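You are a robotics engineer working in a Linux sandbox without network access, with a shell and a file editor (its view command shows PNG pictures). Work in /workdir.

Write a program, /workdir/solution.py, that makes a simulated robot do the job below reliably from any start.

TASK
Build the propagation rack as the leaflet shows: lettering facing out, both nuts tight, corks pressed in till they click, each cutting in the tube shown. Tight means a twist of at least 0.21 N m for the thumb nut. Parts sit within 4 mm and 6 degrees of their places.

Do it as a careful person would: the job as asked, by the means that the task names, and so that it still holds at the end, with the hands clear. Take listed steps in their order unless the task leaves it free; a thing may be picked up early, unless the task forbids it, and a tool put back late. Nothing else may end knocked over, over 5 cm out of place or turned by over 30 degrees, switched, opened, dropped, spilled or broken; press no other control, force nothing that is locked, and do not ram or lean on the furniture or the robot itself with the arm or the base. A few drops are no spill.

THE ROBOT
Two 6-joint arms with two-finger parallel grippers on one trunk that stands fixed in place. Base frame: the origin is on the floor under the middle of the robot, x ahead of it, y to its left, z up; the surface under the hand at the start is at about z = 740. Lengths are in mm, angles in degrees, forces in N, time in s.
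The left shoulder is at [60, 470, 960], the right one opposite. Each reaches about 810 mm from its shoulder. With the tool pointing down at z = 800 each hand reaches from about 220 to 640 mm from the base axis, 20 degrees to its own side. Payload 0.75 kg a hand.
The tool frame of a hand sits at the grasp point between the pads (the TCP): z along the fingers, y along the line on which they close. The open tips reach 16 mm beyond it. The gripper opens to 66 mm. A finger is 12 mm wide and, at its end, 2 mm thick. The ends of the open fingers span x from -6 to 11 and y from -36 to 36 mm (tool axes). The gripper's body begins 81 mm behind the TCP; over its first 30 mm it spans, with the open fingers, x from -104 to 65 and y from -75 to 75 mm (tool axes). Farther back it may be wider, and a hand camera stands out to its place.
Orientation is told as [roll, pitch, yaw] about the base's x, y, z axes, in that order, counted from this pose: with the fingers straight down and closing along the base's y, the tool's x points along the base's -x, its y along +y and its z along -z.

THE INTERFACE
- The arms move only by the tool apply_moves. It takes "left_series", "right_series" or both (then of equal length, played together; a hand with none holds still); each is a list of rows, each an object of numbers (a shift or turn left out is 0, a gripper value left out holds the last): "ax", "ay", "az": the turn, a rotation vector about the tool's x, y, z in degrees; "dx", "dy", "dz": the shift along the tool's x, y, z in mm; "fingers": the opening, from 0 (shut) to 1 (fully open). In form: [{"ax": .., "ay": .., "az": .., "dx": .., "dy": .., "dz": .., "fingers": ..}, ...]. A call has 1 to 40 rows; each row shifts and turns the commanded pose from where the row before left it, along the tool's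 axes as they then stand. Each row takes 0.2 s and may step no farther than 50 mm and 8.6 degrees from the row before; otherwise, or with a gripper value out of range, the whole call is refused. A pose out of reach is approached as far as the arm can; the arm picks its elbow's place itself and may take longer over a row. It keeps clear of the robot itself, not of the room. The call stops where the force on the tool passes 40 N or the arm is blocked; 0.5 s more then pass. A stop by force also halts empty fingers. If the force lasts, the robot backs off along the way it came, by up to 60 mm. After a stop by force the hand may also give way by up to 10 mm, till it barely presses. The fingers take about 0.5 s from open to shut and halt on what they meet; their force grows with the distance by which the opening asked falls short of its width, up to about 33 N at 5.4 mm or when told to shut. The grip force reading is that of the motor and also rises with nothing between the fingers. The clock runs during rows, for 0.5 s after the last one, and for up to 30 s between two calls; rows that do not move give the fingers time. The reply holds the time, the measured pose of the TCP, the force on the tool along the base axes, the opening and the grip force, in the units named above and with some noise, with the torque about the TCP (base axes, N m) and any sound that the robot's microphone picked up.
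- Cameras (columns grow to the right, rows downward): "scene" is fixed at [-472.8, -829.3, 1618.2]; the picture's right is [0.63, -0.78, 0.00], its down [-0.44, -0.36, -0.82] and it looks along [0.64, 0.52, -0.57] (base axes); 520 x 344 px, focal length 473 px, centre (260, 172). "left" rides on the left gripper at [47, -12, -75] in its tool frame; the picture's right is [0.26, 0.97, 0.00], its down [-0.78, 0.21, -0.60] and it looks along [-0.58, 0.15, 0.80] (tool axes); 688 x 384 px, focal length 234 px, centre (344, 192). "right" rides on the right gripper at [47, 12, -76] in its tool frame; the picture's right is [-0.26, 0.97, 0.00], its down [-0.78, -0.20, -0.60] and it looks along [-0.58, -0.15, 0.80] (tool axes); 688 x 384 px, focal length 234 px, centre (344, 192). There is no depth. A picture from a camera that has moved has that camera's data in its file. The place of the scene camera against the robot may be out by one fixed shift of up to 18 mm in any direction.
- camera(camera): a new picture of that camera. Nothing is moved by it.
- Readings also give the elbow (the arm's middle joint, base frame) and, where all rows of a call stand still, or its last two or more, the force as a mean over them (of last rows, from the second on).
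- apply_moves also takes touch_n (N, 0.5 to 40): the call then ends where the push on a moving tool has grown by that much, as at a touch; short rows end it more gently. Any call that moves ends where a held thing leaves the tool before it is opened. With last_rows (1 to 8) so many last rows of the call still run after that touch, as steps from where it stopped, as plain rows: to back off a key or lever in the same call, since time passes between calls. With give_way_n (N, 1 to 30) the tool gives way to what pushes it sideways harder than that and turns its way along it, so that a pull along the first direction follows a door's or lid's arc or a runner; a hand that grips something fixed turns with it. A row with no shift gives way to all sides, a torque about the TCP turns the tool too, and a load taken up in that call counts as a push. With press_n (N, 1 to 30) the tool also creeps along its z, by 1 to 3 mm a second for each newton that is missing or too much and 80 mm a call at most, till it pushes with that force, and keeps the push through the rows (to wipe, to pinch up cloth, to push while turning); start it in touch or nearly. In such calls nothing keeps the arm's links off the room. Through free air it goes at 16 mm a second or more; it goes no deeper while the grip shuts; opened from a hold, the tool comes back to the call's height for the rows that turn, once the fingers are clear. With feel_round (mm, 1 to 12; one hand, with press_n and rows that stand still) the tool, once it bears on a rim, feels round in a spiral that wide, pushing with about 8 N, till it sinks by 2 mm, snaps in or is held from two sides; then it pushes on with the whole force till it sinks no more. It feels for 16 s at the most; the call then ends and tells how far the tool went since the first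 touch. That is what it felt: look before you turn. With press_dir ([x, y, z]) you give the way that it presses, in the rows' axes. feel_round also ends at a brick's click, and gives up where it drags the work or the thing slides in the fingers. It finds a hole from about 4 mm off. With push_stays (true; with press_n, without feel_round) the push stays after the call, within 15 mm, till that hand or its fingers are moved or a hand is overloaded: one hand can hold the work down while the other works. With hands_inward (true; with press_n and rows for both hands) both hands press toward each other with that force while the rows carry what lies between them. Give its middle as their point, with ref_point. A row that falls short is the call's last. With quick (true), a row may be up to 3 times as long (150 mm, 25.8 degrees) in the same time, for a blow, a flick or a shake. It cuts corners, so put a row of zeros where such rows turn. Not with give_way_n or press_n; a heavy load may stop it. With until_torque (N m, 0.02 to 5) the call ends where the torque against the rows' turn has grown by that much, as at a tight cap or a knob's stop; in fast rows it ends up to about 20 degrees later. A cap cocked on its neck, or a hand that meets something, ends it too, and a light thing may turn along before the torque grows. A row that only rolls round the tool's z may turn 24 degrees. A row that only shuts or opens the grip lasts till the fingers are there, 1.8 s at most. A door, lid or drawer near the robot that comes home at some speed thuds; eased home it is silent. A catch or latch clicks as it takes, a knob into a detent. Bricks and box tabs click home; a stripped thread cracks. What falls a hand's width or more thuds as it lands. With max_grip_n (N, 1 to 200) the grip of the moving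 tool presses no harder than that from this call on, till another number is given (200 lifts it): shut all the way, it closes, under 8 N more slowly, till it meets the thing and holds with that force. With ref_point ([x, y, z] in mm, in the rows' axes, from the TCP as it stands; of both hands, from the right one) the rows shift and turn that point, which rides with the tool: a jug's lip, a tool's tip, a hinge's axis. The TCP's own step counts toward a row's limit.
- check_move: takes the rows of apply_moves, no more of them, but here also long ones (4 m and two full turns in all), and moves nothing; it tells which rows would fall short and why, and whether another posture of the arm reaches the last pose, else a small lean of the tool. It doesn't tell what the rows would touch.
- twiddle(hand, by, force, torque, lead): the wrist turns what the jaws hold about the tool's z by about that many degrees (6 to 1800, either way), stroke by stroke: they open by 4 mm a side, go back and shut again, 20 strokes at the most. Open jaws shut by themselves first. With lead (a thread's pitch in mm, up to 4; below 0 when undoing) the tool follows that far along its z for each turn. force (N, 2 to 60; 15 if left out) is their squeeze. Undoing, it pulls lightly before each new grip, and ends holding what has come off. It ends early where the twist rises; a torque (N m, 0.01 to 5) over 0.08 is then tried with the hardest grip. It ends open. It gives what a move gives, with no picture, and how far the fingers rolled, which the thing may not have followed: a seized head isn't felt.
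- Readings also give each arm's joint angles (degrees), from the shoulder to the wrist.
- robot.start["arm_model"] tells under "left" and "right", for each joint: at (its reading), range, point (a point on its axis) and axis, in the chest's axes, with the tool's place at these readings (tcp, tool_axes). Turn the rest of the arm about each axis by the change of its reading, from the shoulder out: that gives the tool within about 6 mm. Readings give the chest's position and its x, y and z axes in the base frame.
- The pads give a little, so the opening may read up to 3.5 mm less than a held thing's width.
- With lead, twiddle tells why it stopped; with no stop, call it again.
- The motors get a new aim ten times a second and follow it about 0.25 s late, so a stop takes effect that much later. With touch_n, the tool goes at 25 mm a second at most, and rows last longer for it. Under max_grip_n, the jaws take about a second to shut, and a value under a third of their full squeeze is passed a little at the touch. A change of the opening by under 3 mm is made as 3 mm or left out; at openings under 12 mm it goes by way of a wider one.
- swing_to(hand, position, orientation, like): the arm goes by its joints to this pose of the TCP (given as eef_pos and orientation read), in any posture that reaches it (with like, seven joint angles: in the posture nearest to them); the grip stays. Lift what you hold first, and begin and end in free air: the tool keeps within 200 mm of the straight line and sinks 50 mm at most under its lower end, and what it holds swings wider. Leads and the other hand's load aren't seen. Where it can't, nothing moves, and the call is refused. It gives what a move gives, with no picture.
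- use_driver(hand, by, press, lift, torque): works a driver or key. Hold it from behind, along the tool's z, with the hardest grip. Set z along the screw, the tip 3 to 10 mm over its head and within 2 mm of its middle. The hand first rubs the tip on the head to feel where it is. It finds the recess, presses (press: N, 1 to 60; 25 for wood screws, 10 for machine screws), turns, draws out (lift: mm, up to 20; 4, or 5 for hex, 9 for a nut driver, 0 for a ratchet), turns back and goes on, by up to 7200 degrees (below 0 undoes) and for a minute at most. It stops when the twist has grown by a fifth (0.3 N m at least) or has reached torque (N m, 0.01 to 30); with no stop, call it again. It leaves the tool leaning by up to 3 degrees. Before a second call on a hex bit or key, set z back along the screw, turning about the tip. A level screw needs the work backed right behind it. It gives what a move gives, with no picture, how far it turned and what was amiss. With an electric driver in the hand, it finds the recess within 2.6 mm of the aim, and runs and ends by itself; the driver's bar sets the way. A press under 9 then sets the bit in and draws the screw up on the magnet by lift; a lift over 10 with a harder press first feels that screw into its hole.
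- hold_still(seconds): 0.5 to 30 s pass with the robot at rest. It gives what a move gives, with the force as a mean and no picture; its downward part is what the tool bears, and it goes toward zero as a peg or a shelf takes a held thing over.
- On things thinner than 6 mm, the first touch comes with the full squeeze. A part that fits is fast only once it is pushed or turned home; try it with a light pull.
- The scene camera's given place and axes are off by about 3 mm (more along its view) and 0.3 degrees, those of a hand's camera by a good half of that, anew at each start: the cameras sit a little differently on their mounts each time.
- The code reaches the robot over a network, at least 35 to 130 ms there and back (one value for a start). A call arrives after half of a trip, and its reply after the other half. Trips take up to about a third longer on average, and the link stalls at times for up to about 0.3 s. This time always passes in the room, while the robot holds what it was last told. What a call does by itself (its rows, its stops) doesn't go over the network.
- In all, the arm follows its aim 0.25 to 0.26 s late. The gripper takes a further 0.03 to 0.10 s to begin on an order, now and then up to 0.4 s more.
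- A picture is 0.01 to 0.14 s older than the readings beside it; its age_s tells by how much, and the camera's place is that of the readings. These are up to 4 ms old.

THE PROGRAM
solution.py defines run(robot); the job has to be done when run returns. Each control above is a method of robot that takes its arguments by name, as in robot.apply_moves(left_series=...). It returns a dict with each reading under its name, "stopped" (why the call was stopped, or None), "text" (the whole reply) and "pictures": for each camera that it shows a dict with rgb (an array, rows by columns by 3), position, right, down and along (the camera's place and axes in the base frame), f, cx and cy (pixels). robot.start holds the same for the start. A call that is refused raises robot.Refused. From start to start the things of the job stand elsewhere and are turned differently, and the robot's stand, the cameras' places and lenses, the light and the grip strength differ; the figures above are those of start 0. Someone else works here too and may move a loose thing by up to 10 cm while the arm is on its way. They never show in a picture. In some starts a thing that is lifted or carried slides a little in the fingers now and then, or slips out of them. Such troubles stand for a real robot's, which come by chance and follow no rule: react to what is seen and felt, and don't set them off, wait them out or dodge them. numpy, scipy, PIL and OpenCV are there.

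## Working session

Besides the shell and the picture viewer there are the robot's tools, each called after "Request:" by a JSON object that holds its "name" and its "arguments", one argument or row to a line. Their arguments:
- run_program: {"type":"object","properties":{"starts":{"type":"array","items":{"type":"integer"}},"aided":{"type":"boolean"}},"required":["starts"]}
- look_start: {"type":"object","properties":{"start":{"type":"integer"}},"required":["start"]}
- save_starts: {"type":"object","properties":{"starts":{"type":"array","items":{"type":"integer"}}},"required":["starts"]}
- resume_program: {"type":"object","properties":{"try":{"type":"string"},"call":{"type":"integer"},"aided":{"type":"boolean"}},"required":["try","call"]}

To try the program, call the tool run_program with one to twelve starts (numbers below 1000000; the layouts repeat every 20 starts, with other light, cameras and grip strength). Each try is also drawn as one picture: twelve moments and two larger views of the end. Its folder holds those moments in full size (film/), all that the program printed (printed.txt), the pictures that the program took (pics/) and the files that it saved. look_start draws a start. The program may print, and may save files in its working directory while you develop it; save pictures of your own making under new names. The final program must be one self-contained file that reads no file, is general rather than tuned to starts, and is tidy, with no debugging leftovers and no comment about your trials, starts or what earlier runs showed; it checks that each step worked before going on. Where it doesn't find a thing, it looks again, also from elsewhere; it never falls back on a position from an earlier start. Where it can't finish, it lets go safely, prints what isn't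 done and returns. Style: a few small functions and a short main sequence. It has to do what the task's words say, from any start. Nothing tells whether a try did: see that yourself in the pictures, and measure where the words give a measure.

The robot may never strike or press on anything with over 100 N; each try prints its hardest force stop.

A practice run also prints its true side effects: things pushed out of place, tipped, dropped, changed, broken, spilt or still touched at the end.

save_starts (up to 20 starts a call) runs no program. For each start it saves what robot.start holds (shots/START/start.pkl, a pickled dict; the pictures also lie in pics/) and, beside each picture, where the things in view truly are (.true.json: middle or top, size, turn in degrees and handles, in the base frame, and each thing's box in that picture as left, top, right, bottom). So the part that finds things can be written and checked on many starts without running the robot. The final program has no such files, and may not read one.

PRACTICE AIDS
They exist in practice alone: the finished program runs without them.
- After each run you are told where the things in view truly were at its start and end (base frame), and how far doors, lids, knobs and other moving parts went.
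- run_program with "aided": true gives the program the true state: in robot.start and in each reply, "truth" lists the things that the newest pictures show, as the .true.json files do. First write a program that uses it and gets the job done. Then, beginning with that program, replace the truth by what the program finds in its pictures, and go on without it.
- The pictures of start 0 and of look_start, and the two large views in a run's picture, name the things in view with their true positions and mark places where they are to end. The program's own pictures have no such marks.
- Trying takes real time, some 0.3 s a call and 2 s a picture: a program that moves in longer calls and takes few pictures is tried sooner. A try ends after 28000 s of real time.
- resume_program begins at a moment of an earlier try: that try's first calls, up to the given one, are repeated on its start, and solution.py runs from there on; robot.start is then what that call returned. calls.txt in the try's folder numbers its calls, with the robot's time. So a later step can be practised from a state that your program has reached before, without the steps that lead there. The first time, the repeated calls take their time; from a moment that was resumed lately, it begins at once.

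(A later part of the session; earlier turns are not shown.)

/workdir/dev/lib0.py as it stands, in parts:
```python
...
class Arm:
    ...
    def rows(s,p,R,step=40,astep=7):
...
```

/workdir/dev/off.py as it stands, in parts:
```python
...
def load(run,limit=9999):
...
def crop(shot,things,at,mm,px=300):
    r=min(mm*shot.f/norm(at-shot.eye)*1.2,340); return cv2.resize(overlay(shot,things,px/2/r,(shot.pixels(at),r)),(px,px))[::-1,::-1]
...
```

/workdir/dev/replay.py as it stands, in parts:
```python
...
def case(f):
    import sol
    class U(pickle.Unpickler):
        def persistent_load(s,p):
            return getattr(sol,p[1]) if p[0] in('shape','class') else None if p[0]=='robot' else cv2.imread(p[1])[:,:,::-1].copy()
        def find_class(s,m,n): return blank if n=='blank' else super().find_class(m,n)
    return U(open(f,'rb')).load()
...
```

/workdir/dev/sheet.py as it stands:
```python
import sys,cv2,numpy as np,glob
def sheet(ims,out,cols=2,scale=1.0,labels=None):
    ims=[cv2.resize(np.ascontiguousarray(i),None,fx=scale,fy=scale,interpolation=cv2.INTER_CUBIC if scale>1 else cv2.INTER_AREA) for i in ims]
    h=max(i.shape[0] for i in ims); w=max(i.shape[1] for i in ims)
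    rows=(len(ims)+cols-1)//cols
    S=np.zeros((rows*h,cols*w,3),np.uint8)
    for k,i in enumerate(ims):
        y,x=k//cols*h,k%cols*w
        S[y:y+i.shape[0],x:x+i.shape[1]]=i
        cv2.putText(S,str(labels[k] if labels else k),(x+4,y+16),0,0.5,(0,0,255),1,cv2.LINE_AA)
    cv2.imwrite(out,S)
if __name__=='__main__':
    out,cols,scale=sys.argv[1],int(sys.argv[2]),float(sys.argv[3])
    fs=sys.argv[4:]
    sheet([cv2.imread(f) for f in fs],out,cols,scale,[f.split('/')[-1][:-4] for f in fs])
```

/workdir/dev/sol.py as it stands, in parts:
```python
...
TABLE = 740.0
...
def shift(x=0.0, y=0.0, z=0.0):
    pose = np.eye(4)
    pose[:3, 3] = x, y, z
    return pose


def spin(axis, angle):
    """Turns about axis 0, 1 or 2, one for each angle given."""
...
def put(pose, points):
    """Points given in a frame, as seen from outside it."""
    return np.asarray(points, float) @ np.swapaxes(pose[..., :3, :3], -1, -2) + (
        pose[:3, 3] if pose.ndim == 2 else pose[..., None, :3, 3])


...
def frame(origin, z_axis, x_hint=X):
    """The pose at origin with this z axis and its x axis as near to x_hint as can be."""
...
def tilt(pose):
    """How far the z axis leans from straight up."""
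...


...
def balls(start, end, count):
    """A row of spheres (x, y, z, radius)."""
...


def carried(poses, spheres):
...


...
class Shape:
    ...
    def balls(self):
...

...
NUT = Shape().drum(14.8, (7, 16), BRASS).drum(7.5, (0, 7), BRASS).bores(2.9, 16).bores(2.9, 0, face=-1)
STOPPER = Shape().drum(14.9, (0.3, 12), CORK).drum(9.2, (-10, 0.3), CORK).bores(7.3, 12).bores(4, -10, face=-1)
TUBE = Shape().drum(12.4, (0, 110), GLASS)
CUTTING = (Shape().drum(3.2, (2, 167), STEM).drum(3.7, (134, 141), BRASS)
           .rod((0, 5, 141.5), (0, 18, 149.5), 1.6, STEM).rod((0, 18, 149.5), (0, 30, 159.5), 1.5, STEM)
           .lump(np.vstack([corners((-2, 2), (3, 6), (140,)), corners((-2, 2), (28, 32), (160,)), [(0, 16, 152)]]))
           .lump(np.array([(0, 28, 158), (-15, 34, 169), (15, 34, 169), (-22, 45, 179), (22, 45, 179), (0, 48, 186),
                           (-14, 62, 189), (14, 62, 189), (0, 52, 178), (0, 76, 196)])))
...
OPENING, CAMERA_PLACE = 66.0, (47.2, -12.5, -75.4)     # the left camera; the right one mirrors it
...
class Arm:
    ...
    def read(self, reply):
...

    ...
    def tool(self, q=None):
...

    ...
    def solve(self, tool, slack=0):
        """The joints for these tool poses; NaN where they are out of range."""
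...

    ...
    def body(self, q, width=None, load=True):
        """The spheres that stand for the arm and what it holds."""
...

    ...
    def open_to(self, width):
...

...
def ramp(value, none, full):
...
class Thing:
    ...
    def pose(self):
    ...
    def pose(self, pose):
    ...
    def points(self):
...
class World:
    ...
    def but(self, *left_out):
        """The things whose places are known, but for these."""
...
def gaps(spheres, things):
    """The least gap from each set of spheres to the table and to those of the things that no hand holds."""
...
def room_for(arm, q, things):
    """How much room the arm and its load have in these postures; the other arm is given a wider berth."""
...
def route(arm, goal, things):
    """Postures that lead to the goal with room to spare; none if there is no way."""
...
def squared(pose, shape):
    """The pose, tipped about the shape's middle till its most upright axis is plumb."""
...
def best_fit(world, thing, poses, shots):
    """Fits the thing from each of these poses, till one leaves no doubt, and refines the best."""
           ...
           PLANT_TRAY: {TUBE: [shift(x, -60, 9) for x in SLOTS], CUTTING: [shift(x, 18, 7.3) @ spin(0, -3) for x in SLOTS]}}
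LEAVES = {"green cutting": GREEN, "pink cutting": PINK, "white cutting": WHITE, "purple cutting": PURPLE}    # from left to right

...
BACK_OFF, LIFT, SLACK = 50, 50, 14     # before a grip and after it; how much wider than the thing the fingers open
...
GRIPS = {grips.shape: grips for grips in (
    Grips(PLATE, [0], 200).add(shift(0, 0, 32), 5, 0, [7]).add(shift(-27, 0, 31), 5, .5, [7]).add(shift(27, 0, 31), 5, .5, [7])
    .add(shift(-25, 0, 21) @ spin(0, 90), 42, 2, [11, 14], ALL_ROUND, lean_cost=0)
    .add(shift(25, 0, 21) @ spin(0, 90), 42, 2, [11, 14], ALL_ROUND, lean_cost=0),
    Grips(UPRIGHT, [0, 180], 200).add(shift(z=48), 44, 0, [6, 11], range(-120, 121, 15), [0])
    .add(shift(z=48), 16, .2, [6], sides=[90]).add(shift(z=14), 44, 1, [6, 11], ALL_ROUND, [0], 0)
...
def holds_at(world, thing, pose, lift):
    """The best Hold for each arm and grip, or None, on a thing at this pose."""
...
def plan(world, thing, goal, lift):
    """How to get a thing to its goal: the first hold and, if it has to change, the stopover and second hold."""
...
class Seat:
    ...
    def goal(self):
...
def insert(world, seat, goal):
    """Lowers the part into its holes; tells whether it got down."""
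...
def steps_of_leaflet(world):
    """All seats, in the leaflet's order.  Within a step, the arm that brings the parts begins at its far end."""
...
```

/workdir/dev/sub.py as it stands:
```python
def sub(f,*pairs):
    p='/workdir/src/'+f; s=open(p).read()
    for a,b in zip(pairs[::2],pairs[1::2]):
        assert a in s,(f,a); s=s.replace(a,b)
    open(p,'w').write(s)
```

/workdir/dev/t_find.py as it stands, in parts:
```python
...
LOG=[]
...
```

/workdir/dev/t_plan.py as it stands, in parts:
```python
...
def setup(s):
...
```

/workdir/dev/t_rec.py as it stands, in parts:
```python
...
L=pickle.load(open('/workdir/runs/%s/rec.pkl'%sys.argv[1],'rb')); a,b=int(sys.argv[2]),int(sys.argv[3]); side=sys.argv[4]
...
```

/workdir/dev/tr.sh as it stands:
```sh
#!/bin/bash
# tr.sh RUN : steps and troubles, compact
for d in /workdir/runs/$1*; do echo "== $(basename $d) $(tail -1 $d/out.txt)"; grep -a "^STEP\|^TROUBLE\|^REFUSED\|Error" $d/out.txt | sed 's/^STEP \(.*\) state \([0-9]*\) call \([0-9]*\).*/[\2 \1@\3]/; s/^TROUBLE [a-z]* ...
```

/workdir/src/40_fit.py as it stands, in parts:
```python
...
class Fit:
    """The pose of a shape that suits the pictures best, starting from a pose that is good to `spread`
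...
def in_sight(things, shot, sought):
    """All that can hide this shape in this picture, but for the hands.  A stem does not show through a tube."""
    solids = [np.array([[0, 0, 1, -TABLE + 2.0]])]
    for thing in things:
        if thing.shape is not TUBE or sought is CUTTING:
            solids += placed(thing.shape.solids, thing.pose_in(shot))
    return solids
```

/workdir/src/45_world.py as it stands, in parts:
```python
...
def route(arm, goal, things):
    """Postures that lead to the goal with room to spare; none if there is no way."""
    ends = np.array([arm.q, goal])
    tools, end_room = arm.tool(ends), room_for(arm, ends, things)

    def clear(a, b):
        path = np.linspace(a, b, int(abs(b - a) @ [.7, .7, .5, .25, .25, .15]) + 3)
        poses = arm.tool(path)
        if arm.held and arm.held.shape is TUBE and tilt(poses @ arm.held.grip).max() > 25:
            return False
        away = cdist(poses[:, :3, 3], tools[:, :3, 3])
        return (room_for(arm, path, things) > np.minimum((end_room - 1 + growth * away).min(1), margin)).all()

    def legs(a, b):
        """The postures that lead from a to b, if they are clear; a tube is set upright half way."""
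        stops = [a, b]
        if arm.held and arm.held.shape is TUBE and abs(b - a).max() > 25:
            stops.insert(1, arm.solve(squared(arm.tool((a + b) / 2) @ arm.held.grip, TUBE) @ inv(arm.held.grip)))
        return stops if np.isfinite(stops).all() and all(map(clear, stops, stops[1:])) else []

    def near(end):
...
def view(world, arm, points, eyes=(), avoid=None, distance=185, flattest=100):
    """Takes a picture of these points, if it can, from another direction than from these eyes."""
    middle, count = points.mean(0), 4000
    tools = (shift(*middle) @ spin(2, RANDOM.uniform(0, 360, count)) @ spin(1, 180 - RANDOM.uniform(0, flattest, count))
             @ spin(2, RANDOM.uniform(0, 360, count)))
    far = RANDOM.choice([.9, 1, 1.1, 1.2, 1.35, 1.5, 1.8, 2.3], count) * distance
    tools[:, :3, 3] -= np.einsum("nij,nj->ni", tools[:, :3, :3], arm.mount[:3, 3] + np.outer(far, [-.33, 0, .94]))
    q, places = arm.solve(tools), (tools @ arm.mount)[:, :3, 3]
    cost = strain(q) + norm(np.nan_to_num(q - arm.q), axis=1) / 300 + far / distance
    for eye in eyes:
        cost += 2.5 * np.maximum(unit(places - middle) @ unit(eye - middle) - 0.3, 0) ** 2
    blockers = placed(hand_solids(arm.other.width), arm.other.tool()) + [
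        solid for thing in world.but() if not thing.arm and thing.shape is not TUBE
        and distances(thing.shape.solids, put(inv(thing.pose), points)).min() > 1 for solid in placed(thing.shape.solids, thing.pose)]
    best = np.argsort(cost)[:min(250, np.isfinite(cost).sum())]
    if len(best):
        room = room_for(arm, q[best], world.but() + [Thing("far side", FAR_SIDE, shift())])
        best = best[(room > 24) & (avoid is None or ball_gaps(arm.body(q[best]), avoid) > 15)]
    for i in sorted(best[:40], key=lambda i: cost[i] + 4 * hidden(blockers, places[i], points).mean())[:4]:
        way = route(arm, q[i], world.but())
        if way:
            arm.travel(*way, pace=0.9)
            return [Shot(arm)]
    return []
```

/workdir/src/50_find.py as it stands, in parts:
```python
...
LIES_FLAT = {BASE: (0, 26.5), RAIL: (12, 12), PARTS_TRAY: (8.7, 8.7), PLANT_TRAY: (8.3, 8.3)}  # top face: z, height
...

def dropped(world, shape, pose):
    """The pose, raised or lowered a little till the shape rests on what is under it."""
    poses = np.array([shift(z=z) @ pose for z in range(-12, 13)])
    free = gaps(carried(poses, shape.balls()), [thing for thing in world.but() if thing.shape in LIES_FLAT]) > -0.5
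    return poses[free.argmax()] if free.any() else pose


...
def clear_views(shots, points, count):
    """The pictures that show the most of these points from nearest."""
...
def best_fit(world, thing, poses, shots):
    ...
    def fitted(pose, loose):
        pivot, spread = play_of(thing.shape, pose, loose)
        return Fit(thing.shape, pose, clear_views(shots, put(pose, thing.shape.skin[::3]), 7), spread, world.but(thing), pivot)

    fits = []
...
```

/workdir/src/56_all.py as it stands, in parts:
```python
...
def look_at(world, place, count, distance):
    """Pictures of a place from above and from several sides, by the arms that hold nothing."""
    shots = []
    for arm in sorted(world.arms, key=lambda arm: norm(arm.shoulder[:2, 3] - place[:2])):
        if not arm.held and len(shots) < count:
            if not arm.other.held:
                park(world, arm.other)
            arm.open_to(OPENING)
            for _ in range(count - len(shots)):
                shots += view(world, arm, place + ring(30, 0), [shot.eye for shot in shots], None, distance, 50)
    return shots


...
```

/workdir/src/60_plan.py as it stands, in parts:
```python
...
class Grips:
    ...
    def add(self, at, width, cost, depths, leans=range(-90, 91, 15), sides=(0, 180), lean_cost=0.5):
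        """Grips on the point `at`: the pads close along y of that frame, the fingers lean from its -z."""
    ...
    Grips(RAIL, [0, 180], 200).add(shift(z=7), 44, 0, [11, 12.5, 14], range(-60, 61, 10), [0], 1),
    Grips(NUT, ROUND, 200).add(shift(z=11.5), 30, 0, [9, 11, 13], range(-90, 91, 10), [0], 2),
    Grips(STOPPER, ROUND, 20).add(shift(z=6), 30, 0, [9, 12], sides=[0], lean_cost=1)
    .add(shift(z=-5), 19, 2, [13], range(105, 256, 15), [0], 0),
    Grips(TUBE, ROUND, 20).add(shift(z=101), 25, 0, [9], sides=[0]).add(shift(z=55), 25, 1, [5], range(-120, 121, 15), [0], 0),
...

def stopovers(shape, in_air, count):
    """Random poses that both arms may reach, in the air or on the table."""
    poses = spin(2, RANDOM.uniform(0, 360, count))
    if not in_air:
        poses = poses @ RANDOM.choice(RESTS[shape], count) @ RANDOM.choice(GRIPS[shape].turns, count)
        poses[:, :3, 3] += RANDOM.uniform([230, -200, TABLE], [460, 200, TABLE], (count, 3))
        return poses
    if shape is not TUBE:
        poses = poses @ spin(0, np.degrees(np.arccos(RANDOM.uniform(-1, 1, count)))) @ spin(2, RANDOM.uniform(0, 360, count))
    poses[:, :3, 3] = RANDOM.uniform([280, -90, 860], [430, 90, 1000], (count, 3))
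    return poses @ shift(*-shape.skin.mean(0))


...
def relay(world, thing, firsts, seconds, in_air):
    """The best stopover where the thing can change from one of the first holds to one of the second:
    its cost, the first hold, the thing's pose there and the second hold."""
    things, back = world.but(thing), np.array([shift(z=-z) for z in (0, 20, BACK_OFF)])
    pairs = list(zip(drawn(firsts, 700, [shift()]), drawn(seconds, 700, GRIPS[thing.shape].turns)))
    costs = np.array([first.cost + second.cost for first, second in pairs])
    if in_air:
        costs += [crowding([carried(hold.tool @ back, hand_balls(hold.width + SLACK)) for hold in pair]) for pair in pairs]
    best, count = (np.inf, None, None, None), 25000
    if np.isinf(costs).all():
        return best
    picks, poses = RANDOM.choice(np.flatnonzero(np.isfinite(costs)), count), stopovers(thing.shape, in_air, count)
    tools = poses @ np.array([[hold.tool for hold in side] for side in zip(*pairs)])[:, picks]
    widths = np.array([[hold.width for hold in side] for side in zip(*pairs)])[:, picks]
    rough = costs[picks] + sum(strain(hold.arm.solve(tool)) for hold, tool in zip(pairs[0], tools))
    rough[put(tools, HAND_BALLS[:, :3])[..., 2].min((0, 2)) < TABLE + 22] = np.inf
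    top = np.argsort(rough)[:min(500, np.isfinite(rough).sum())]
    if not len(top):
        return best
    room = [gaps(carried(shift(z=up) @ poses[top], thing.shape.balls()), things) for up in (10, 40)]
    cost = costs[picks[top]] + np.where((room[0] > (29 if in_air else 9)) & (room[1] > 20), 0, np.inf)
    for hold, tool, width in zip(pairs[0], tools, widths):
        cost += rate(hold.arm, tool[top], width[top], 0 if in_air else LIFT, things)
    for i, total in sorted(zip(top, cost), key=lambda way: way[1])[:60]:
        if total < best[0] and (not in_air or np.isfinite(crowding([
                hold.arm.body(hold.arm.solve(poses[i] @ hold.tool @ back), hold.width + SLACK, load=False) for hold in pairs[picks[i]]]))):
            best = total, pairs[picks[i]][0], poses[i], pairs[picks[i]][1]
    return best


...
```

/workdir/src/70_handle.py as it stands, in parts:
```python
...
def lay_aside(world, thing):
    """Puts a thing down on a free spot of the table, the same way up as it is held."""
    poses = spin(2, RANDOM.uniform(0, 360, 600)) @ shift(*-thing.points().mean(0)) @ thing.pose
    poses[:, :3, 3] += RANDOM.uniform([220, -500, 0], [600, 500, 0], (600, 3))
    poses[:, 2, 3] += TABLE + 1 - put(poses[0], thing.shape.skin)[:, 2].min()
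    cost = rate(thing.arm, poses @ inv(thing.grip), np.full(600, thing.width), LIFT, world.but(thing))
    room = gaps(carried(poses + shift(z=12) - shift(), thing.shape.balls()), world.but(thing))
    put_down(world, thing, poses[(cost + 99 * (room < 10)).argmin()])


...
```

View /workdir/v/a.png

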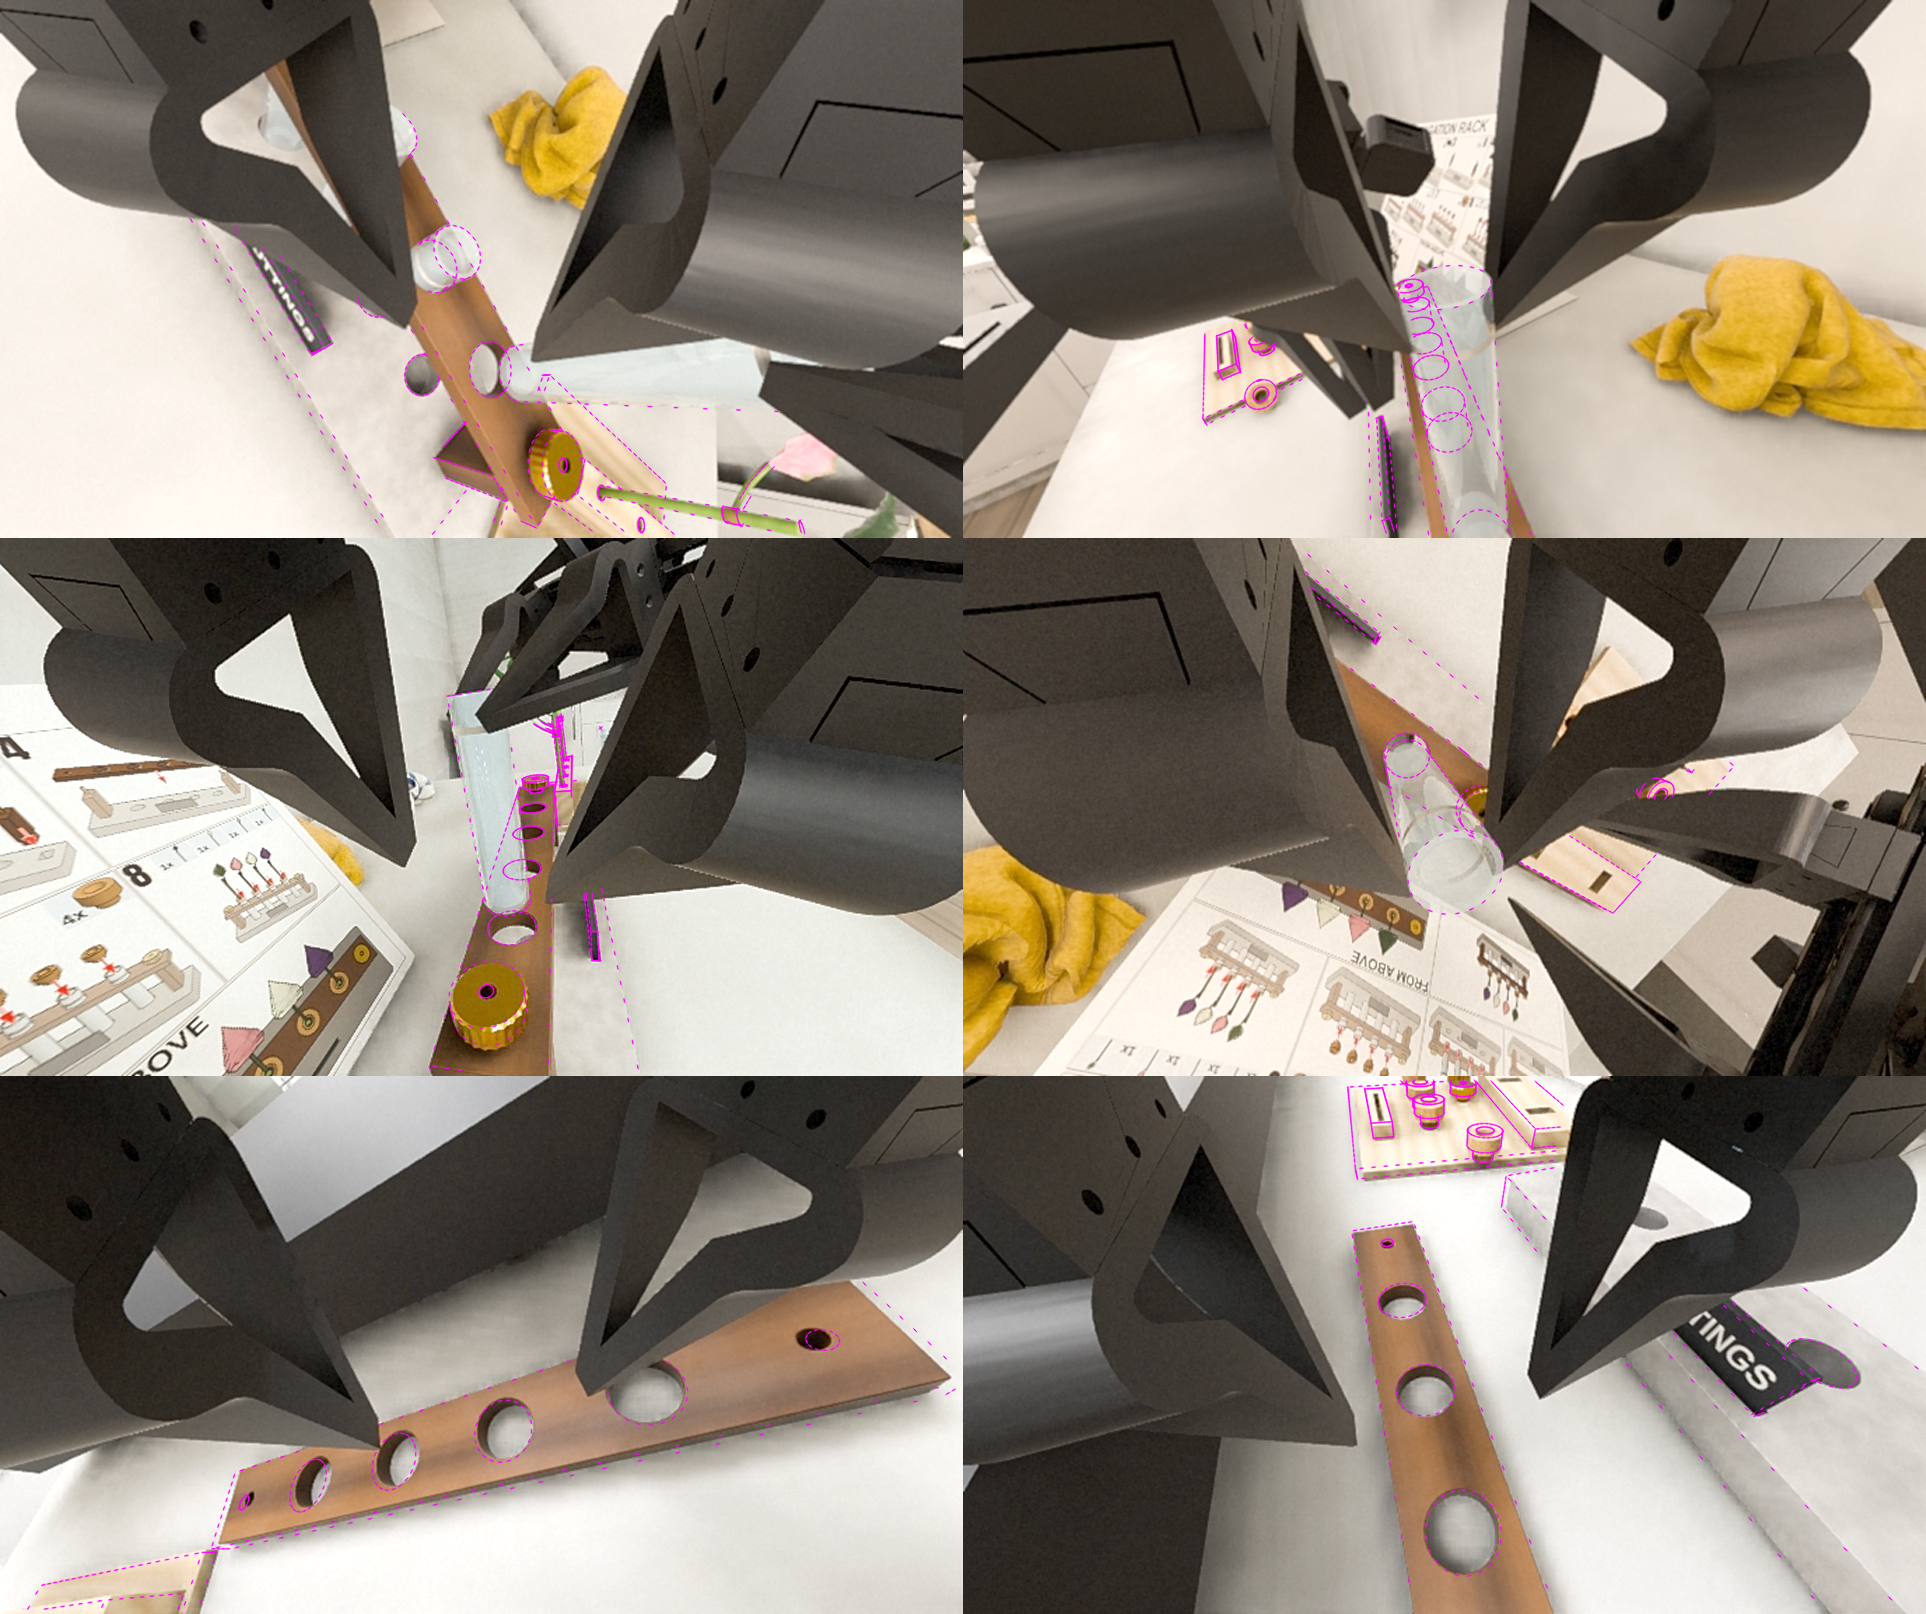

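```bash
cd /workdir/dev; export OMP_NUM_THREADS=1 OPENBLAS_NUM_THREADS=1; ls ../cases/036_start219 | grep closer;  ls ../cases/*/*closer_thumb* ../cases/*/*closer_cork*; cat > t_nut.py <<'E'
from off import *
from replay import case
(W,nut,shots),_,_=case(glob.glob('/workdir/cases/036_start219/*closer_thumb*')[0].replace('XX','')) if 0 else case(sorted(glob.glob('/workdir/cases/036_start219/*closer_thumb*'))[1])
nut.pose=None; rows=[]
for P in (shift(326.4,-87.6,740),shift(326.4,-87.6,756)@spin(0,180)):
    f=best_fit(W,nut,[P],shots); print(f.pose[:3,3],tilt(f.pose),f.match,f.seen)
    nut.pose=f.pose; rows.append(np.hstack([crop(s,[nut],nut.points().mean(0),22,400) for s in shots])); nut.pose=None
cv2.imwrite('/workdir/v/a.png',np.vstack(rows))
E
python3 t_nut.py; cd ..; grep -h "worked" runs/036_*/out.txt | awk '$2>30 && $3>1' | sort -k2 -n | tr '\n' ';'
```

```text
0367_closer_thumb-nut.pkl
0702_closer_thumb-nut.pkl
0856_closer_thumb-nut.pkl
1001_closer_thumb-nut.pkl
1083_closer_thumb-nut.pkl
1134_closer_thumb-nut.pkl
../cases/036_start201/1309_closer_cork.pkl
../cases/036_start205/0530_closer_thumb-nut.pkl
../cases/036_start215/1242_closer_cork.pkl
../cases/036_start217/0596_closer_thumb-nut.pkl
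../cases/036_start219/0367_closer_thumb-nut.pkl
../cases/036_start219/0702_closer_thumb-nut.pkl
../cases/036_start219/0856_closer_thumb-nut.pkl
../cases/036_start219/1001_closer_thumb-nut.pkl
../cases/036_start219/1083_closer_thumb-nut.pkl
../cases/036_start219/1134_closer_thumb-nut.pkl
[326.48 -87.62 740.  ] 0.027415380591192265 0.5918878844662504 161.18881095222758
[326.43 -87.47 756.18] 179.9569260259443 0.5546878961443465 249.7925516573849
  worked 111.67 14;  worked 116.0 14;
```

View /workdir/v/a.png

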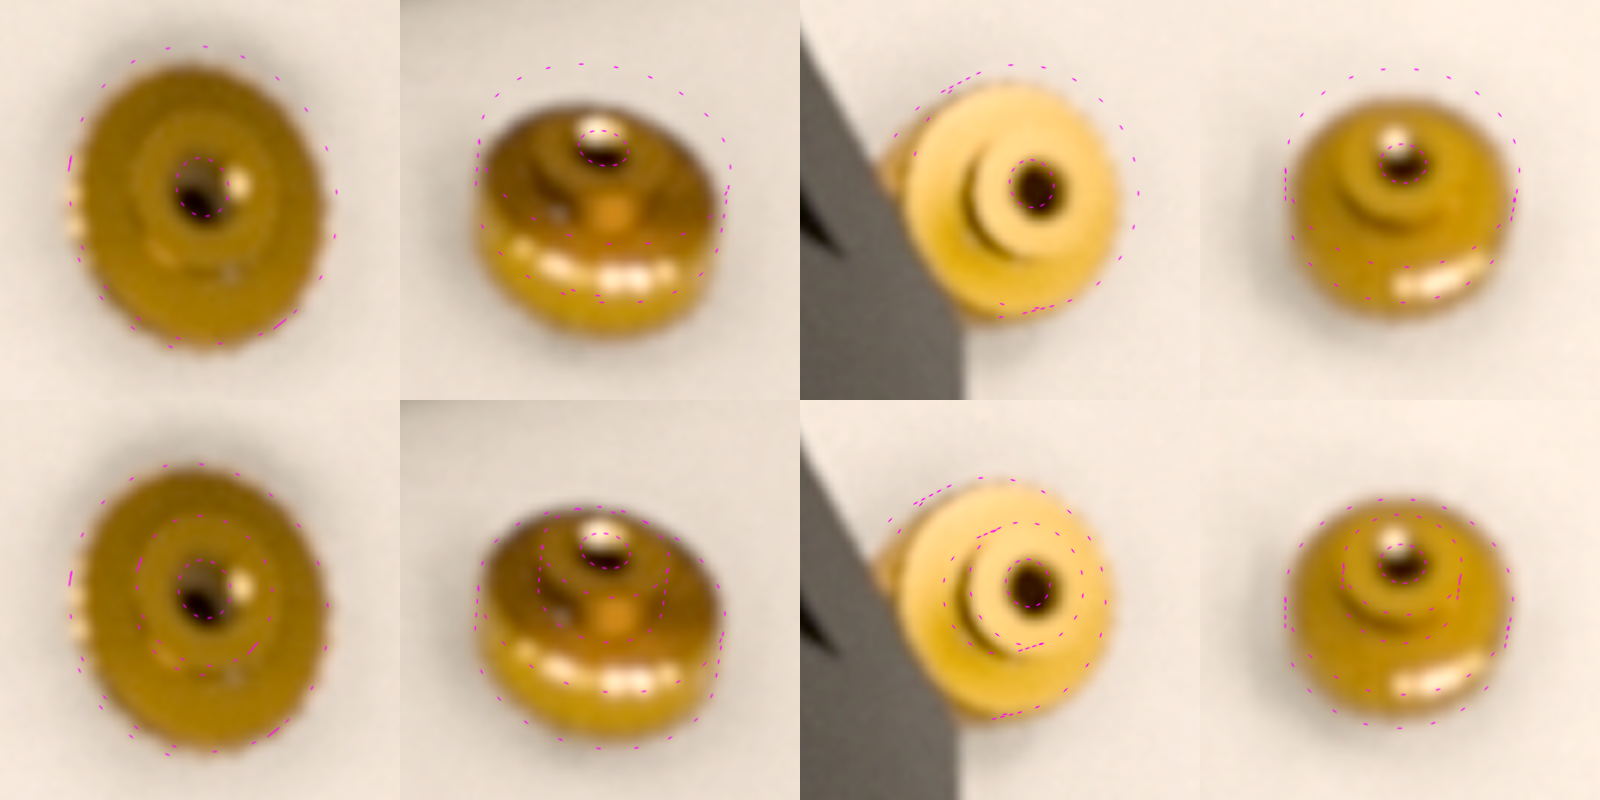

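```bash
cd /workdir/dev; export OMP_NUM_THREADS=1 OPENBLAS_NUM_THREADS=1; python3 t_rec.py 036_start211 915 924 right | cut -c1-200; cat > t_route.py <<'E'
from off import *
from replay import case
(W,part,shots,plays),_,seat=case(glob.glob('/workdir/cases/036_start211/0923*')[0])
arm=part.arm; goal=arm.q.copy(); L=pickle.load(open('/workdir/runs/036_start211/rec.pkl','rb'))
i=int(sys.argv[1]); r=L[i][2]
for a in W.arms: a.read(r)
print(arm.q,goal,arm.tool()[:3,3],arm.tool(goal)[:3,3],room_for(arm,np.array([arm.q,goal]),W.but()))
p=np.linspace(arm.q,goal,12); print(tilt(arm.tool(p)@part.grip),room_for(arm,p,W.but()))
for k in range(6):
    t=time.time(); w=route(arm,goal,W.but()); print(len(w),round(time.time()-t,1))
E
python3 t_route.py 918
```

```text
915 apply_moves 3 [0 0 0] t 1633.1 [ 414.5 -321.1  860.5] [ 44.3  24.5   0.  110.2 -49.4  68.9 -49.3] [-0.1 -0.4  4. ] None
916 apply_moves 11 [ 41.81  -3.19 -43.82] t 1635.8 [ 413.6 -322.5  911.2] [ 44.3  18.2   0.  108.3 -47.3  74.6 -55.5] [-2.  -1.8 -5.7] None
917 apply_moves 40 [-178.24  113.47 -145.23] t 1652.9 [ 389.4 -178.9  910.2] [ 33.8  50.3   0.   50.1  20.  120.2  30.9] [-15.5  -8.9  -1.2] None
918 apply_moves 40 [ 80.65 155.83   8.86] t 1661.5 [499.8  19.2 955.3] [ 41.2  42.6   0.   54.5  30.6  50.9 127.9] [-11.6 -11.2  -0.8] None
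919 apply_moves -  t 1665.5 [500.   19.7 955.7] [ 41.2  42.7   0.   54.3  30.5  50.9 127.9] [-9.  -8.7 -1.5] None
920 hold_still -  t 1666.6 [500.2  19.9 956.1] [ 41.2  42.7   0.   54.3  30.5  50.9 127.9] [-9.8 -9.3 -0.7] None
921 camera
922 hold_still -  t 1667.8 [500.2  20.  956.2] [ 41.2  42.7   0.   54.2  30.5  50.9 127.9] [-8.7 -7.9 -1.2] None
923 camera
[ 41.19  42.62  54.47  30.41  50.9  128.03] [ 41.22  42.75  54.11  30.38  51.   128.09] [508.5   18.49 961.66] [508.89  19.29 962.58] [17.3  18.24]
[0.58 0.57 0.56 0.55 0.54 0.52 0.51 0.5  0.49 0.48 0.47 0.46] [17.3  17.39 17.47 17.56 17.64 17.73 17.82 17.9  17.99 18.07 18.16 18.24]
1 0.0
1 0.0
1 0.0
1 0.0
1 0.0
1 0.0
```

```bash
cd /workdir/dev; export OMP_NUM_THREADS=1 OPENBLAS_NUM_THREADS=1; python3 t_route.py 916; cd ..; grep -h "^    stop" runs/036_*/out.txt | python3 -c "
import sys,re,numpy as np
" ; python3 - <<'E'
import glob,re,numpy as np,collections
D=collections.defaultdict(list)
for f in glob.glob('runs/036_*/out.txt'):
    step=None
    for l in open(f):
        if l.startswith('STEP'): step=l.split(' state')[0].split()[-1]
        if l.startswith('    settled'): k=0
        m=re.match(r'    stop (\S+) \[(.*)\]',l)
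        if m and step in('cutting','tube'):
            left=float(m[1]); v=np.array(m[2].split(),float)
            if (step=='cutting' and (8<left<104 and left not in(32,20,10) or left>120)) or (step=='tube' and (17<left<73 and left not in (32,20) or left>89)):
                D[step].append(v[2])
                if v[2]>4.5: print(f[9:17],step,left,v)
for k,v in D.items(): print(k,len(v),np.percentile(v,[50,90,99]))
E
```

```text
[ 44.29  18.2  108.34 -47.23  74.58 -55.47] [ 41.22  42.75  54.11  30.38  51.   128.09] [ 411.61 -322.5   904.78] [508.89  19.29 962.58] [15.42 18.24]
[ 1.33 16.01 29.5  40.6  48.63 52.9  52.98 48.83 40.81 29.55 15.72  0.46] [15.42 11.87 21.55  3.02 -0.95 -5.33 -5.48 -5.2  -5.43 -4.99 -3.79 18.24]
4 0.9
0 1.1
4 0.9
0 1.1
0 1.2
0 1.1
start217 tube 92.0 [1.42 1.39 4.96]
start217 cutting 126.0 [1.41 0.19 5.59]
start217 cutting 103.61 [0.49 0.91 6.39]
start217 cutting 103.11 [-1.54  0.5   6.03]
start217 cutting 102.61 [-2.2   0.34  5.91]
start217 cutting 103.52 [-0.4   1.67  5.25]
start217 cutting 94.66 [1.5  1.84 8.75]
start208 cutting 70.14 [3.76 0.87 7.17]
start208 cutting 58.14 [ 6.33  7.97 18.81]
start208 cutting 46.14 [ 7.67 10.34 17.63]
start208 cutting 103.87 [ 1.03 -0.26  7.76]
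start208 cutting 103.37 [ 0.11 -3.05  8.23]
start208 cutting 102.87 [ 0.43 -1.83  9.13]
start208 cutting 102.37 [0.12 2.72 9.44]
start208 cutting 101.87 [1.4  1.96 9.83]
start208 cutting 101.37 [-1.3  -2.97 10.31]
start208 cutting 99.67 [ 0.16  0.38 12.43]
start208 cutting 87.67 [ 4.7   8.22 23.29]
start208 cutting 123.0 [ 1.63 -0.68  5.58]
start208 cutting 63.88 [ 1.35 -0.52  5.35]
start215 cutting 94.56 [-1.08  0.24  4.84]
start213 cutting 43.09 [0.68 1.54 4.92]
start202 cutting 126.0 [1.56 0.78 6.29]
start205 cutting 69.36 [7.7  4.21 7.93]
tube 451 [-0.09  1.71  3.63]
cutting 636 [-0.085   2.355   9.3315]
```

```bash
cd /workdir/dev; cat > e1.py <<'E'
from sub import sub
sub('45_world.py',
'''        """The postures that lead from a to b, if they are clear; a tube is set upright half way."""
        stops = [a, b]
        if arm.held and arm.held.shape is TUBE and abs(b - a).max() > 25:
            stops.insert(1, arm.solve(squared(arm.tool((a + b) / 2) @ arm.held.grip, TUBE) @ inv(arm.held.grip)))
        return stops if np.isfinite(stops).all() and all(map(clear, stops, stops[1:])) else []
''','''        """The postures that lead from a to b, if they are clear; a tube is set upright again and again."""
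        stops = list(np.linspace(a, b, 2 + carries_tube * int(abs(b - a).max() / 55 + 0.55)))
        for i in range(1, len(stops) - 1):
            top = arm.tool(stops[i]) @ arm.held.grip @ shift(z=100)
            stops[i] = arm.solve(frame(top[:3, 3], Z, top[:3, 0]) @ shift(z=-100) @ inv(arm.held.grip))
        return stops if np.isfinite(stops).all() and all(map(clear, stops, stops[1:])) else []
''',
'''    ends = np.array([arm.q, goal])
''','''    ends, carries_tube = np.array([arm.q, goal]), bool(arm.held) and arm.held.shape is TUBE
''',
"if arm.held and arm.held.shape is TUBE and tilt(","if carries_tube and tilt(",
'''    middle, count = points.mean(0), 4000
''','''    if arm.width < OPENING - 2:
        arm.open_to(OPENING)
    middle, count = points.mean(0), 4000
''')
sub('56_all.py','''            arm.open_to(OPENING)
''','')
sub('70_handle.py','''    arm.open_to(OPENING)
    ready =''','''    ready =''')
E
PYTHONPATH=. python3 e1.py; cd ..; python3 dev/build.py -; cd dev; python3 t_route.py 916; cat t_plan.py; cat ../src/55_survey.py
```

```text
2061 lines
[ 44.29  18.2  108.34 -47.23  74.58 -55.47] [ 41.22  42.75  54.11  30.38  51.   128.09] [ 411.61 -322.5   904.78] [508.89  19.29 962.58] [15.42 18.24]
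[ 1.33 16.01 29.5  40.6  48.63 52.9  52.98 48.83 40.81 29.55 15.72  0.46] [15.42 11.87 21.55  3.02 -0.95 -5.33 -5.48 -5.2  -5.43 -4.99 -3.79 18.24]
6 0.5
6 0.9
6 0.4
6 0.5
6 0.5
6 0.8
from t_find import *
sol.note=lambda *a:LOG.append(a)
def setup(s):
    arms,shots,truth=calibrated(s); W=world_of(arms); W.add('leaflet',LEAFLET)
    for t,(n,p) in zip(W.things,pickle.load(open(survey(s)+'/found.pkl','rb'))): t.pose=p
    for a,sg in zip(arms,(1,-1)): a.errors*=0; a.q=a.solve(pointing((280,sg*430,1070))); a.width=66
    W.rack=W.of(BASE); return W
if __name__=='__main__':
  for s in map(int,sys.argv[1:]):
    W=setup(s); out=[]; t0=time.process_time()
    todo=steps_of_leaflet(W)
    while todo:
        seat=next_seat(W,todo); todo.index(seat) and out.append('(skip)'); todo.remove(seat)
        LOG=[]; p=seat.part; goal=seat.goal(); p.pose=shift(z=max(0,TABLE-put(p.pose,p.shape.skin[:100])[:,2].min()))@p.pose
        try:
            first,stop,second=plan(W,p,goal,seat.entries[0]+ABOVE); _,_,c,o=LOG[-1][:4]
            if second is not None: (o>4.5 or p.shape not in(NUT,UPRIGHT) or tilt(p.pose)>20) and out.append('%s:%s%s%s%.0f'%(p.name[:5]+'2'*(len(LOG)>1),first.arm.side[0],'_' if put(stop,p.shape.skin)[:,2].min()<745 else '^',second.arm.side[0],o))
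            elif c>6: out.append('%s:%s%.0f'%(p.name[:5],first.arm.side[0],c))
        except Trouble as e: out.append(p.name.upper()+'!')
        p.pose=goal; W.rack.append(p)
        if p.shape is NUT:
            try: a,t=best_arc(W,W.arms,p); lean=tilt(t[0]@spin(0,180)); (lean>1 or len(t)<60) and out.append('arc:%s%d/%.0f'%(a.side[0],len(t)*4,lean))
            except Trouble: out.append('ARC!')
    print(s,round(time.process_time()-t0),*out,flush=True)
# ---------------------------------------------------------------- the first look round

ROUND_TRIP = [(300, 330, 985, 0, 0, 0), (400, 400, 985, -90, 10, 0), (420, 330, 1000, 0, 22, -15), (400, 220, 985, -80, 15, 10),
              (500, 280, 1020, -160, 5, 0), (440, 100, 1020, -170, 0, -15), (380, 60, 1000, -80, 25, 0),
              (330, -20, 985, -30, 12, 15), (420, 80, 1000, -10, 25, 0), (310, 130, 985, 0, 8, -12), (380, 60, 985, 75, 12, 0),
              (400, 200, 985, 70, 8, 15)]     # x, y, z, yaw, lean and roll of the left hand; the right one mirrors them


def look_round(world):
    """Takes pictures from all round the table, with one arm after the other."""
    shots = []
    for arm in world.arms:
        arm.settle(arm.q)
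    for arm, side in zip(world.arms, (1, -1)):
        park(world, arm.other)
        for x, y, z, yaw, lean, roll in ROUND_TRIP:
            arm.travel(arm.solve(pointing((x, side * y, z), side * yaw, lean, side * roll), 4))
            shots.append(Shot(arm))
        balance_white(arm, shots)
    park(world, world.arms[1])
    return shots


def leaflet_pose(features):
    """The leaflet leans back by 30 degrees and holds most of the features above the table."""
    features = features[(features[:, 2] > TABLE + 30) & (norm(features[:, :2], axis=1) < 1000)]
    poses = spin(2, np.arange(-135, -45, 0.5)) @ spin(0, 60)
    depths = np.sort(features @ poses[:, :3, 2].T, 0).T
    counts = np.array([np.searchsorted(row, row + 5) - np.arange(len(row)) for row in depths])
    best, first = np.unravel_index(counts.argmax(), counts.shape)
    local = put(inv(poses[best]), features)
    local = local[abs(local[:, 2] - depths[best, first] - 2.5) < 3]
    local = local[abs(local[:, 0] - np.median(local[:, 0])) < 300]
    pose = poses[best] @ shift(np.percentile(local[:, 0], [0.5, 99.5]).mean(), 0, np.median(local[:, 2]))
    return pose @ shift(y=(TABLE - pose[2, 3]) / pose[2, 1])


def level(world, shots):
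    """The calibration leaves the height and the slope of the table open; the things that lie flat tell them."""
    flat = [thing for thing in world.but() if thing.shape in LIES_FLAT]
    feet = np.vstack([put(thing.pose, ring(25, LIES_FLAT[thing.shape][0] - LIES_FLAT[thing.shape][1], 4)) for thing in flat])
    middle = feet.mean(0)
    up = np.linalg.svd(feet - middle)[2][2]
    change = shift(*middle[:2], TABLE) @ inv(frame(middle, up * np.sign(up[2])))
    for arm in world.arms:
        arm.errors[0] = step_between(arm.shoulder, change @ arm.shoulder @ nudge(arm.errors[0]))
    for thing in world.but(world.things[0]):
        thing.pose = change @ thing.pose
    for shot in shots:
        shot.locate()
```

```bash
cd /workdir/dev; cat > e2.py <<'E'
from sub import sub
sub('40_fit.py','''    """All that can hide this shape in this picture, but for the hands.  A stem does not show through a tube."""''',
'''    """All that can hide this shape in this picture, but for the hands.  Only a tube shows through a tube."""''',
"if thing.shape is not TUBE or sought is CUTTING:","if thing.shape is not TUBE or sought is not TUBE:")
sub('50_find.py','''def dropped(world, shape, pose):
    """The pose, raised or lowered a little till the shape rests on what is under it."""
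    poses = np.array([shift(z=z) @ pose for z in range(-12, 13)])
    free = gaps(carried(poses, shape.balls()), [thing for thing in world.but() if thing.shape in LIES_FLAT]) > -0.5
''','''def height_over_ground(world, shape, poses):
    return gaps(carried(poses, shape.balls()), [thing for thing in world.but() if thing.shape in LIES_FLAT])


def dropped(world, shape, pose):
    """The pose, raised or lowered a little till the shape rests on what is under it."""
    poses = np.array([shift(z=z) @ pose for z in range(-12, 13)])
    free = height_over_ground(world, shape, poses) > -0.5
''',
'''        return Fit(thing.shape, pose, clear_views(shots, put(pose, thing.shape.skin[::3]), 7), spread, world.but(thing), pivot)
''','''        fit = Fit(thing.shape, pose, clear_views(shots, put(pose, thing.shape.skin[::3]), 7), spread, world.but(thing), pivot)
        if thing.shape in (NUT, STOPPER):       # one that is taken the wrong way up fits best where it is sunk into the ground
            fit.match -= 0.25 * ramp(height_over_ground(world, thing.shape, fit.pose), -2, -4)
        return fit
''')
sub('60_plan.py','''range(-90, 91, 10), [0], 2),
''','''range(-90, 91, 10), [0], 2)
    .add(shift(z=3.5), 15, 2, [13.5], range(105, 256, 15), [0], 0),
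''',
'''def stopovers(shape, in_air, count):
    """Random poses that both arms may reach, in the air or on the table."""
''','''def front_of(world):
    """Nearer to the robot than this, a thing that slips may fall off the table."""
    return max(world.rack[0].pose[0, 3] - 190, 240)


def stopovers(shape, in_air, count, front):
    """Random poses that both arms may reach, in the air or on the table."""
''',
"RANDOM.uniform([230, -200, TABLE], [460, 200, TABLE], (count, 3))","RANDOM.uniform([front, -220, TABLE], [520, 220, TABLE], (count, 3))",
"RANDOM.uniform([280, -90, 860], [430, 90, 1000], (count, 3))","RANDOM.uniform([front + 20, -90, 860], [front + 180, 90, 1000], (count, 3))",
'''stopovers(thing.shape, in_air, count)
''','''stopovers(thing.shape, in_air, count, front_of(world))
    costs = costs[picks] + 2 * ramp(poses[:, 0, 3] - front_of(world), 90, 0)
''',
"rough = costs[picks] + sum(","rough = costs + sum(",
"cost = costs[picks[top]] + np.where","cost = costs[top] + np.where")
sub('70_handle.py',"RANDOM.uniform([220, -500, 0], [600, 500, 0], (600, 3))","RANDOM.uniform([front_of(world), -450, 0], [600, 450, 0], (600, 3))")
E
PYTHONPATH=. python3 e2.py; cd ..; python3 dev/build.py -; cd dev; export OMP_NUM_THREADS=1 OPENBLAS_NUM_THREADS=1;  (python3 t_plan.py 0 1 2 3 4 5 6 7 8 9 > /tmp/p1 2>&1 &  python3 t_plan.py 10 11 12 13 14 15 16 17 18 19 > /tmp/p2 2>&1; wait); cat /tmp/p1 /tmp/p2
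```

```text
2075 lines
0 17 arc:r120/12
1 17 arc:r112/0 green:r^l7
2 14 arc:l112/20 green:r7
3 18 uprig:l_r5 uprig:l^r9 nut:l_r5 arc:r116/12
4 18 uprig2:l^r5 nut:l_r5 arc:r152/12 pink :r^l6 purpl:r^l6
5 19 arc:r156/12 cork:r7
6 17 arc:r108/12 white:r^l7
7 18 nut:l_r5
8 18 pink :r^l6 white:r^l7 purpl:r^l6
9 17 uprig2:l^r5 arc:r124/0 green:r^l7
10 17
11 19 plate:l^r6 arc:l128/12 nut:l_r5 cork:r6 purpl:r^l6 green2:r^l6
12 17 white:r^l7
13 19 uprig:l^r6 arc:r116/12 white:r^l7
14 17 nut:l_r5 arc:r124/12 cork:l6 (skip) (skip) (skip) GREEN CUTTING!
15 18 uprig2:l^r5 arc:l144/12 nut:l_r5 arc:r188/0
16 17 arc:l88/28
17 17 uprig:l_r5 uprig:l_l8 nut:l_r5 arc:r136/12 green:r^l5
18 17
19 18 uprig:l^r6 arc:r172/12 arc:r116/0 cork:l^r7
```

```bash
cd /workdir/dev; export OMP_NUM_THREADS=1 OPENBLAS_NUM_THREADS=1; cat > t_g14.py <<'E'
from t_plan import *
import t_plan; t_plan.LOG=[]
W=setup(14); todo=steps_of_leaflet(W)
for seat in todo:
    if seat.part.name!='green cutting': seat.part.pose=seat.goal(); W.rack.append(seat.part)
    else: S=seat
p=S.part; print(p.pose[:3,3],p.pose[:3,2],p.pose[:3,1]); p.pose=shift(z=max(0,TABLE-put(p.pose,p.shape.skin[:100])[:,2].min()))@p.pose
F=[h for h in holds_at(W,p,p.pose,LIFT) if h]; L=[h for h in holds_at(W,p,S.goal(),138) if h]
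print(len(F),[(h.arm.side,round(h.cost,1),h.tool[:3,3].round(),tilt(p.pose@h.tool@spin(0,180)).round()) for h in sorted(F,key=lambda h:h.cost)[:5]])
print(len(L),[(h.arm.side,round(h.cost,1),h.tool[:3,3].round()) for h in sorted(L,key=lambda h:h.cost)[:5]])
for k in range(4):
    try: a,b,c=plan(W,p,S.goal(),138); print(t_plan.LOG[-1],b[:3,3])
    except Trouble as e: print(e)
E
python3 t_g14.py; cd ..; ls runs | grep "start1\?14"; dev/tr.sh 03[0-5] 2>/dev/null | grep -A1 "start114"
```

```text
[ 753.13 -479.84  743.06] [-0.16  0.99  0.  ] [-0.87 -0.14  0.47]
0 []
448 [('left', np.float64(0.7), array([ -2.,  -1., 164.])), ('left', np.float64(0.8), array([ -2.,  -1., 164.])), ('left', np.float64(0.8), array([ -1.,  -2., 164.])), ('left', np.float64(0.8), array([ -2.,  -1., 164.])), ('left', np.float64(0.8), array([ -1.,  -2., 164.]))]
no grip brings the green cutting to its place
no grip brings the green cutting to its place
no grip brings the green cutting to its place
no grip brings the green cutting to its place
009_start14
034_start114
== 034_start114 cpu 68.1 calls 815
 [1 plate@90] [2 upright@129] [3 upright@192] [4 rail@232] [5 nut@276] [6 nut@475] !nut does not go in !nut lost
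```

```bash
cd /workdir/dev; export OMP_NUM_THREADS=1 OPENBLAS_NUM_THREADS=1; cat >> t_g14.py <<'E'
arm=W.arms[1]; G=GRIPS[CUTTING]; tools=p.pose@G.poses
ways = np.array([tools, shift(z=5) @ tools, tools @ shift(z=-18), tools @ shift(z=-BACK_OFF), shift(z=25) @ tools, shift(z=50) @ tools])
q=arm.solve(ways); ok=np.isfinite(q).all((0,2)); print(ok.sum(),np.isfinite(q).all(2).sum(1))
g=np.array([gaps(arm.body(q[w,ok],6.4+14*(w>0),load=False),W.but(p)) for w in range(6)]).T
for i in np.argsort(-g[:,0])[:12]: T=tools[ok][i]; print(G.poses[ok][i][:3,3].round(),'roll',np.degrees(np.arcsin(T[2,1])).round(),'lean',tilt(T@spin(0,180)).round(),g[i],q[0,ok][i])
E
python3 t_g14.py | tail -13
```

```text
35 [35 42 65 81 64 81]
[ -7.  13. 107.] roll -32.0 lean 32.0 [-1.25  0.05 10.34 30.   20.05 30.  ] [  7.79  62.88  50.38   1.63  34.9  -92.57]
[ -7.  13. 103.] roll 32.0 lean 32.0 [-1.25  0.05 10.34 30.   20.05 30.  ] [ 7.38 62.91 50.32  2.   34.95 86.79]
[ -7.  12. 111.] roll -32.0 lean 35.0 [-1.98 -0.67  9.11 30.   19.33 30.  ] [ 13.32  65.16  47.   -26.89  40.17 -65.19]
[ -7.  13. 107.] roll 32.0 lean 35.0 [-1.98 -0.67  9.11 30.   19.33 30.  ] [ 12.94  64.82  47.53 -26.76  39.84 114.45]
[ -7.  13. 103.] roll -32.0 lean 35.0 [-1.99 -0.69  9.07 30.   19.31 30.  ] [   2.28   65.82   45.52   28.53   42.28 -118.14]
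[ -4.  14. 107.] roll 47.0 lean 49.0 [-2.52 -2.62  4.28 25.44 17.38 30.  ] [ 13.23  59.61  66.09 -65.82  19.51 157.45]
[-3. 13. 99.] roll 47.0 lean 49.0 [-2.53 -2.64  4.24 25.36 17.36 30.  ] [ 1.35 60.64 64.09 65.07 23.1  21.1 ]
[ -4.  14. 103.] roll -47.0 lean 49.0 [-2.53 -2.64  4.24 25.36 17.36 30.  ] [   1.74   60.3    64.66   65.47   22.7  -159.1 ]
[ -6.  10. 107.] roll -32.0 lean 32.0 [-3.38 -2.07  8.22 30.   17.93 30.  ] [  7.79  63.49  49.56   1.62  35.12 -92.55]
[ -6.  10. 103.] roll 32.0 lean 32.0 [-3.38 -2.07  8.22 30.   17.93 30.  ] [ 7.39 63.53 49.49  1.98 35.16 86.81]
[ -6.  10. 110.] roll -32.0 lean 35.0 [-4.03 -2.72  7.06 30.   17.28 30.  ] [ 13.25  65.78  46.15 -26.72  40.35 -65.45]
[ -6.  10. 106.] roll 32.0 lean 35.0 [-4.03 -2.72  7.06 30.   17.28 30.  ] [ 12.87  65.44  46.69 -26.59  40.02 114.2 ]
```

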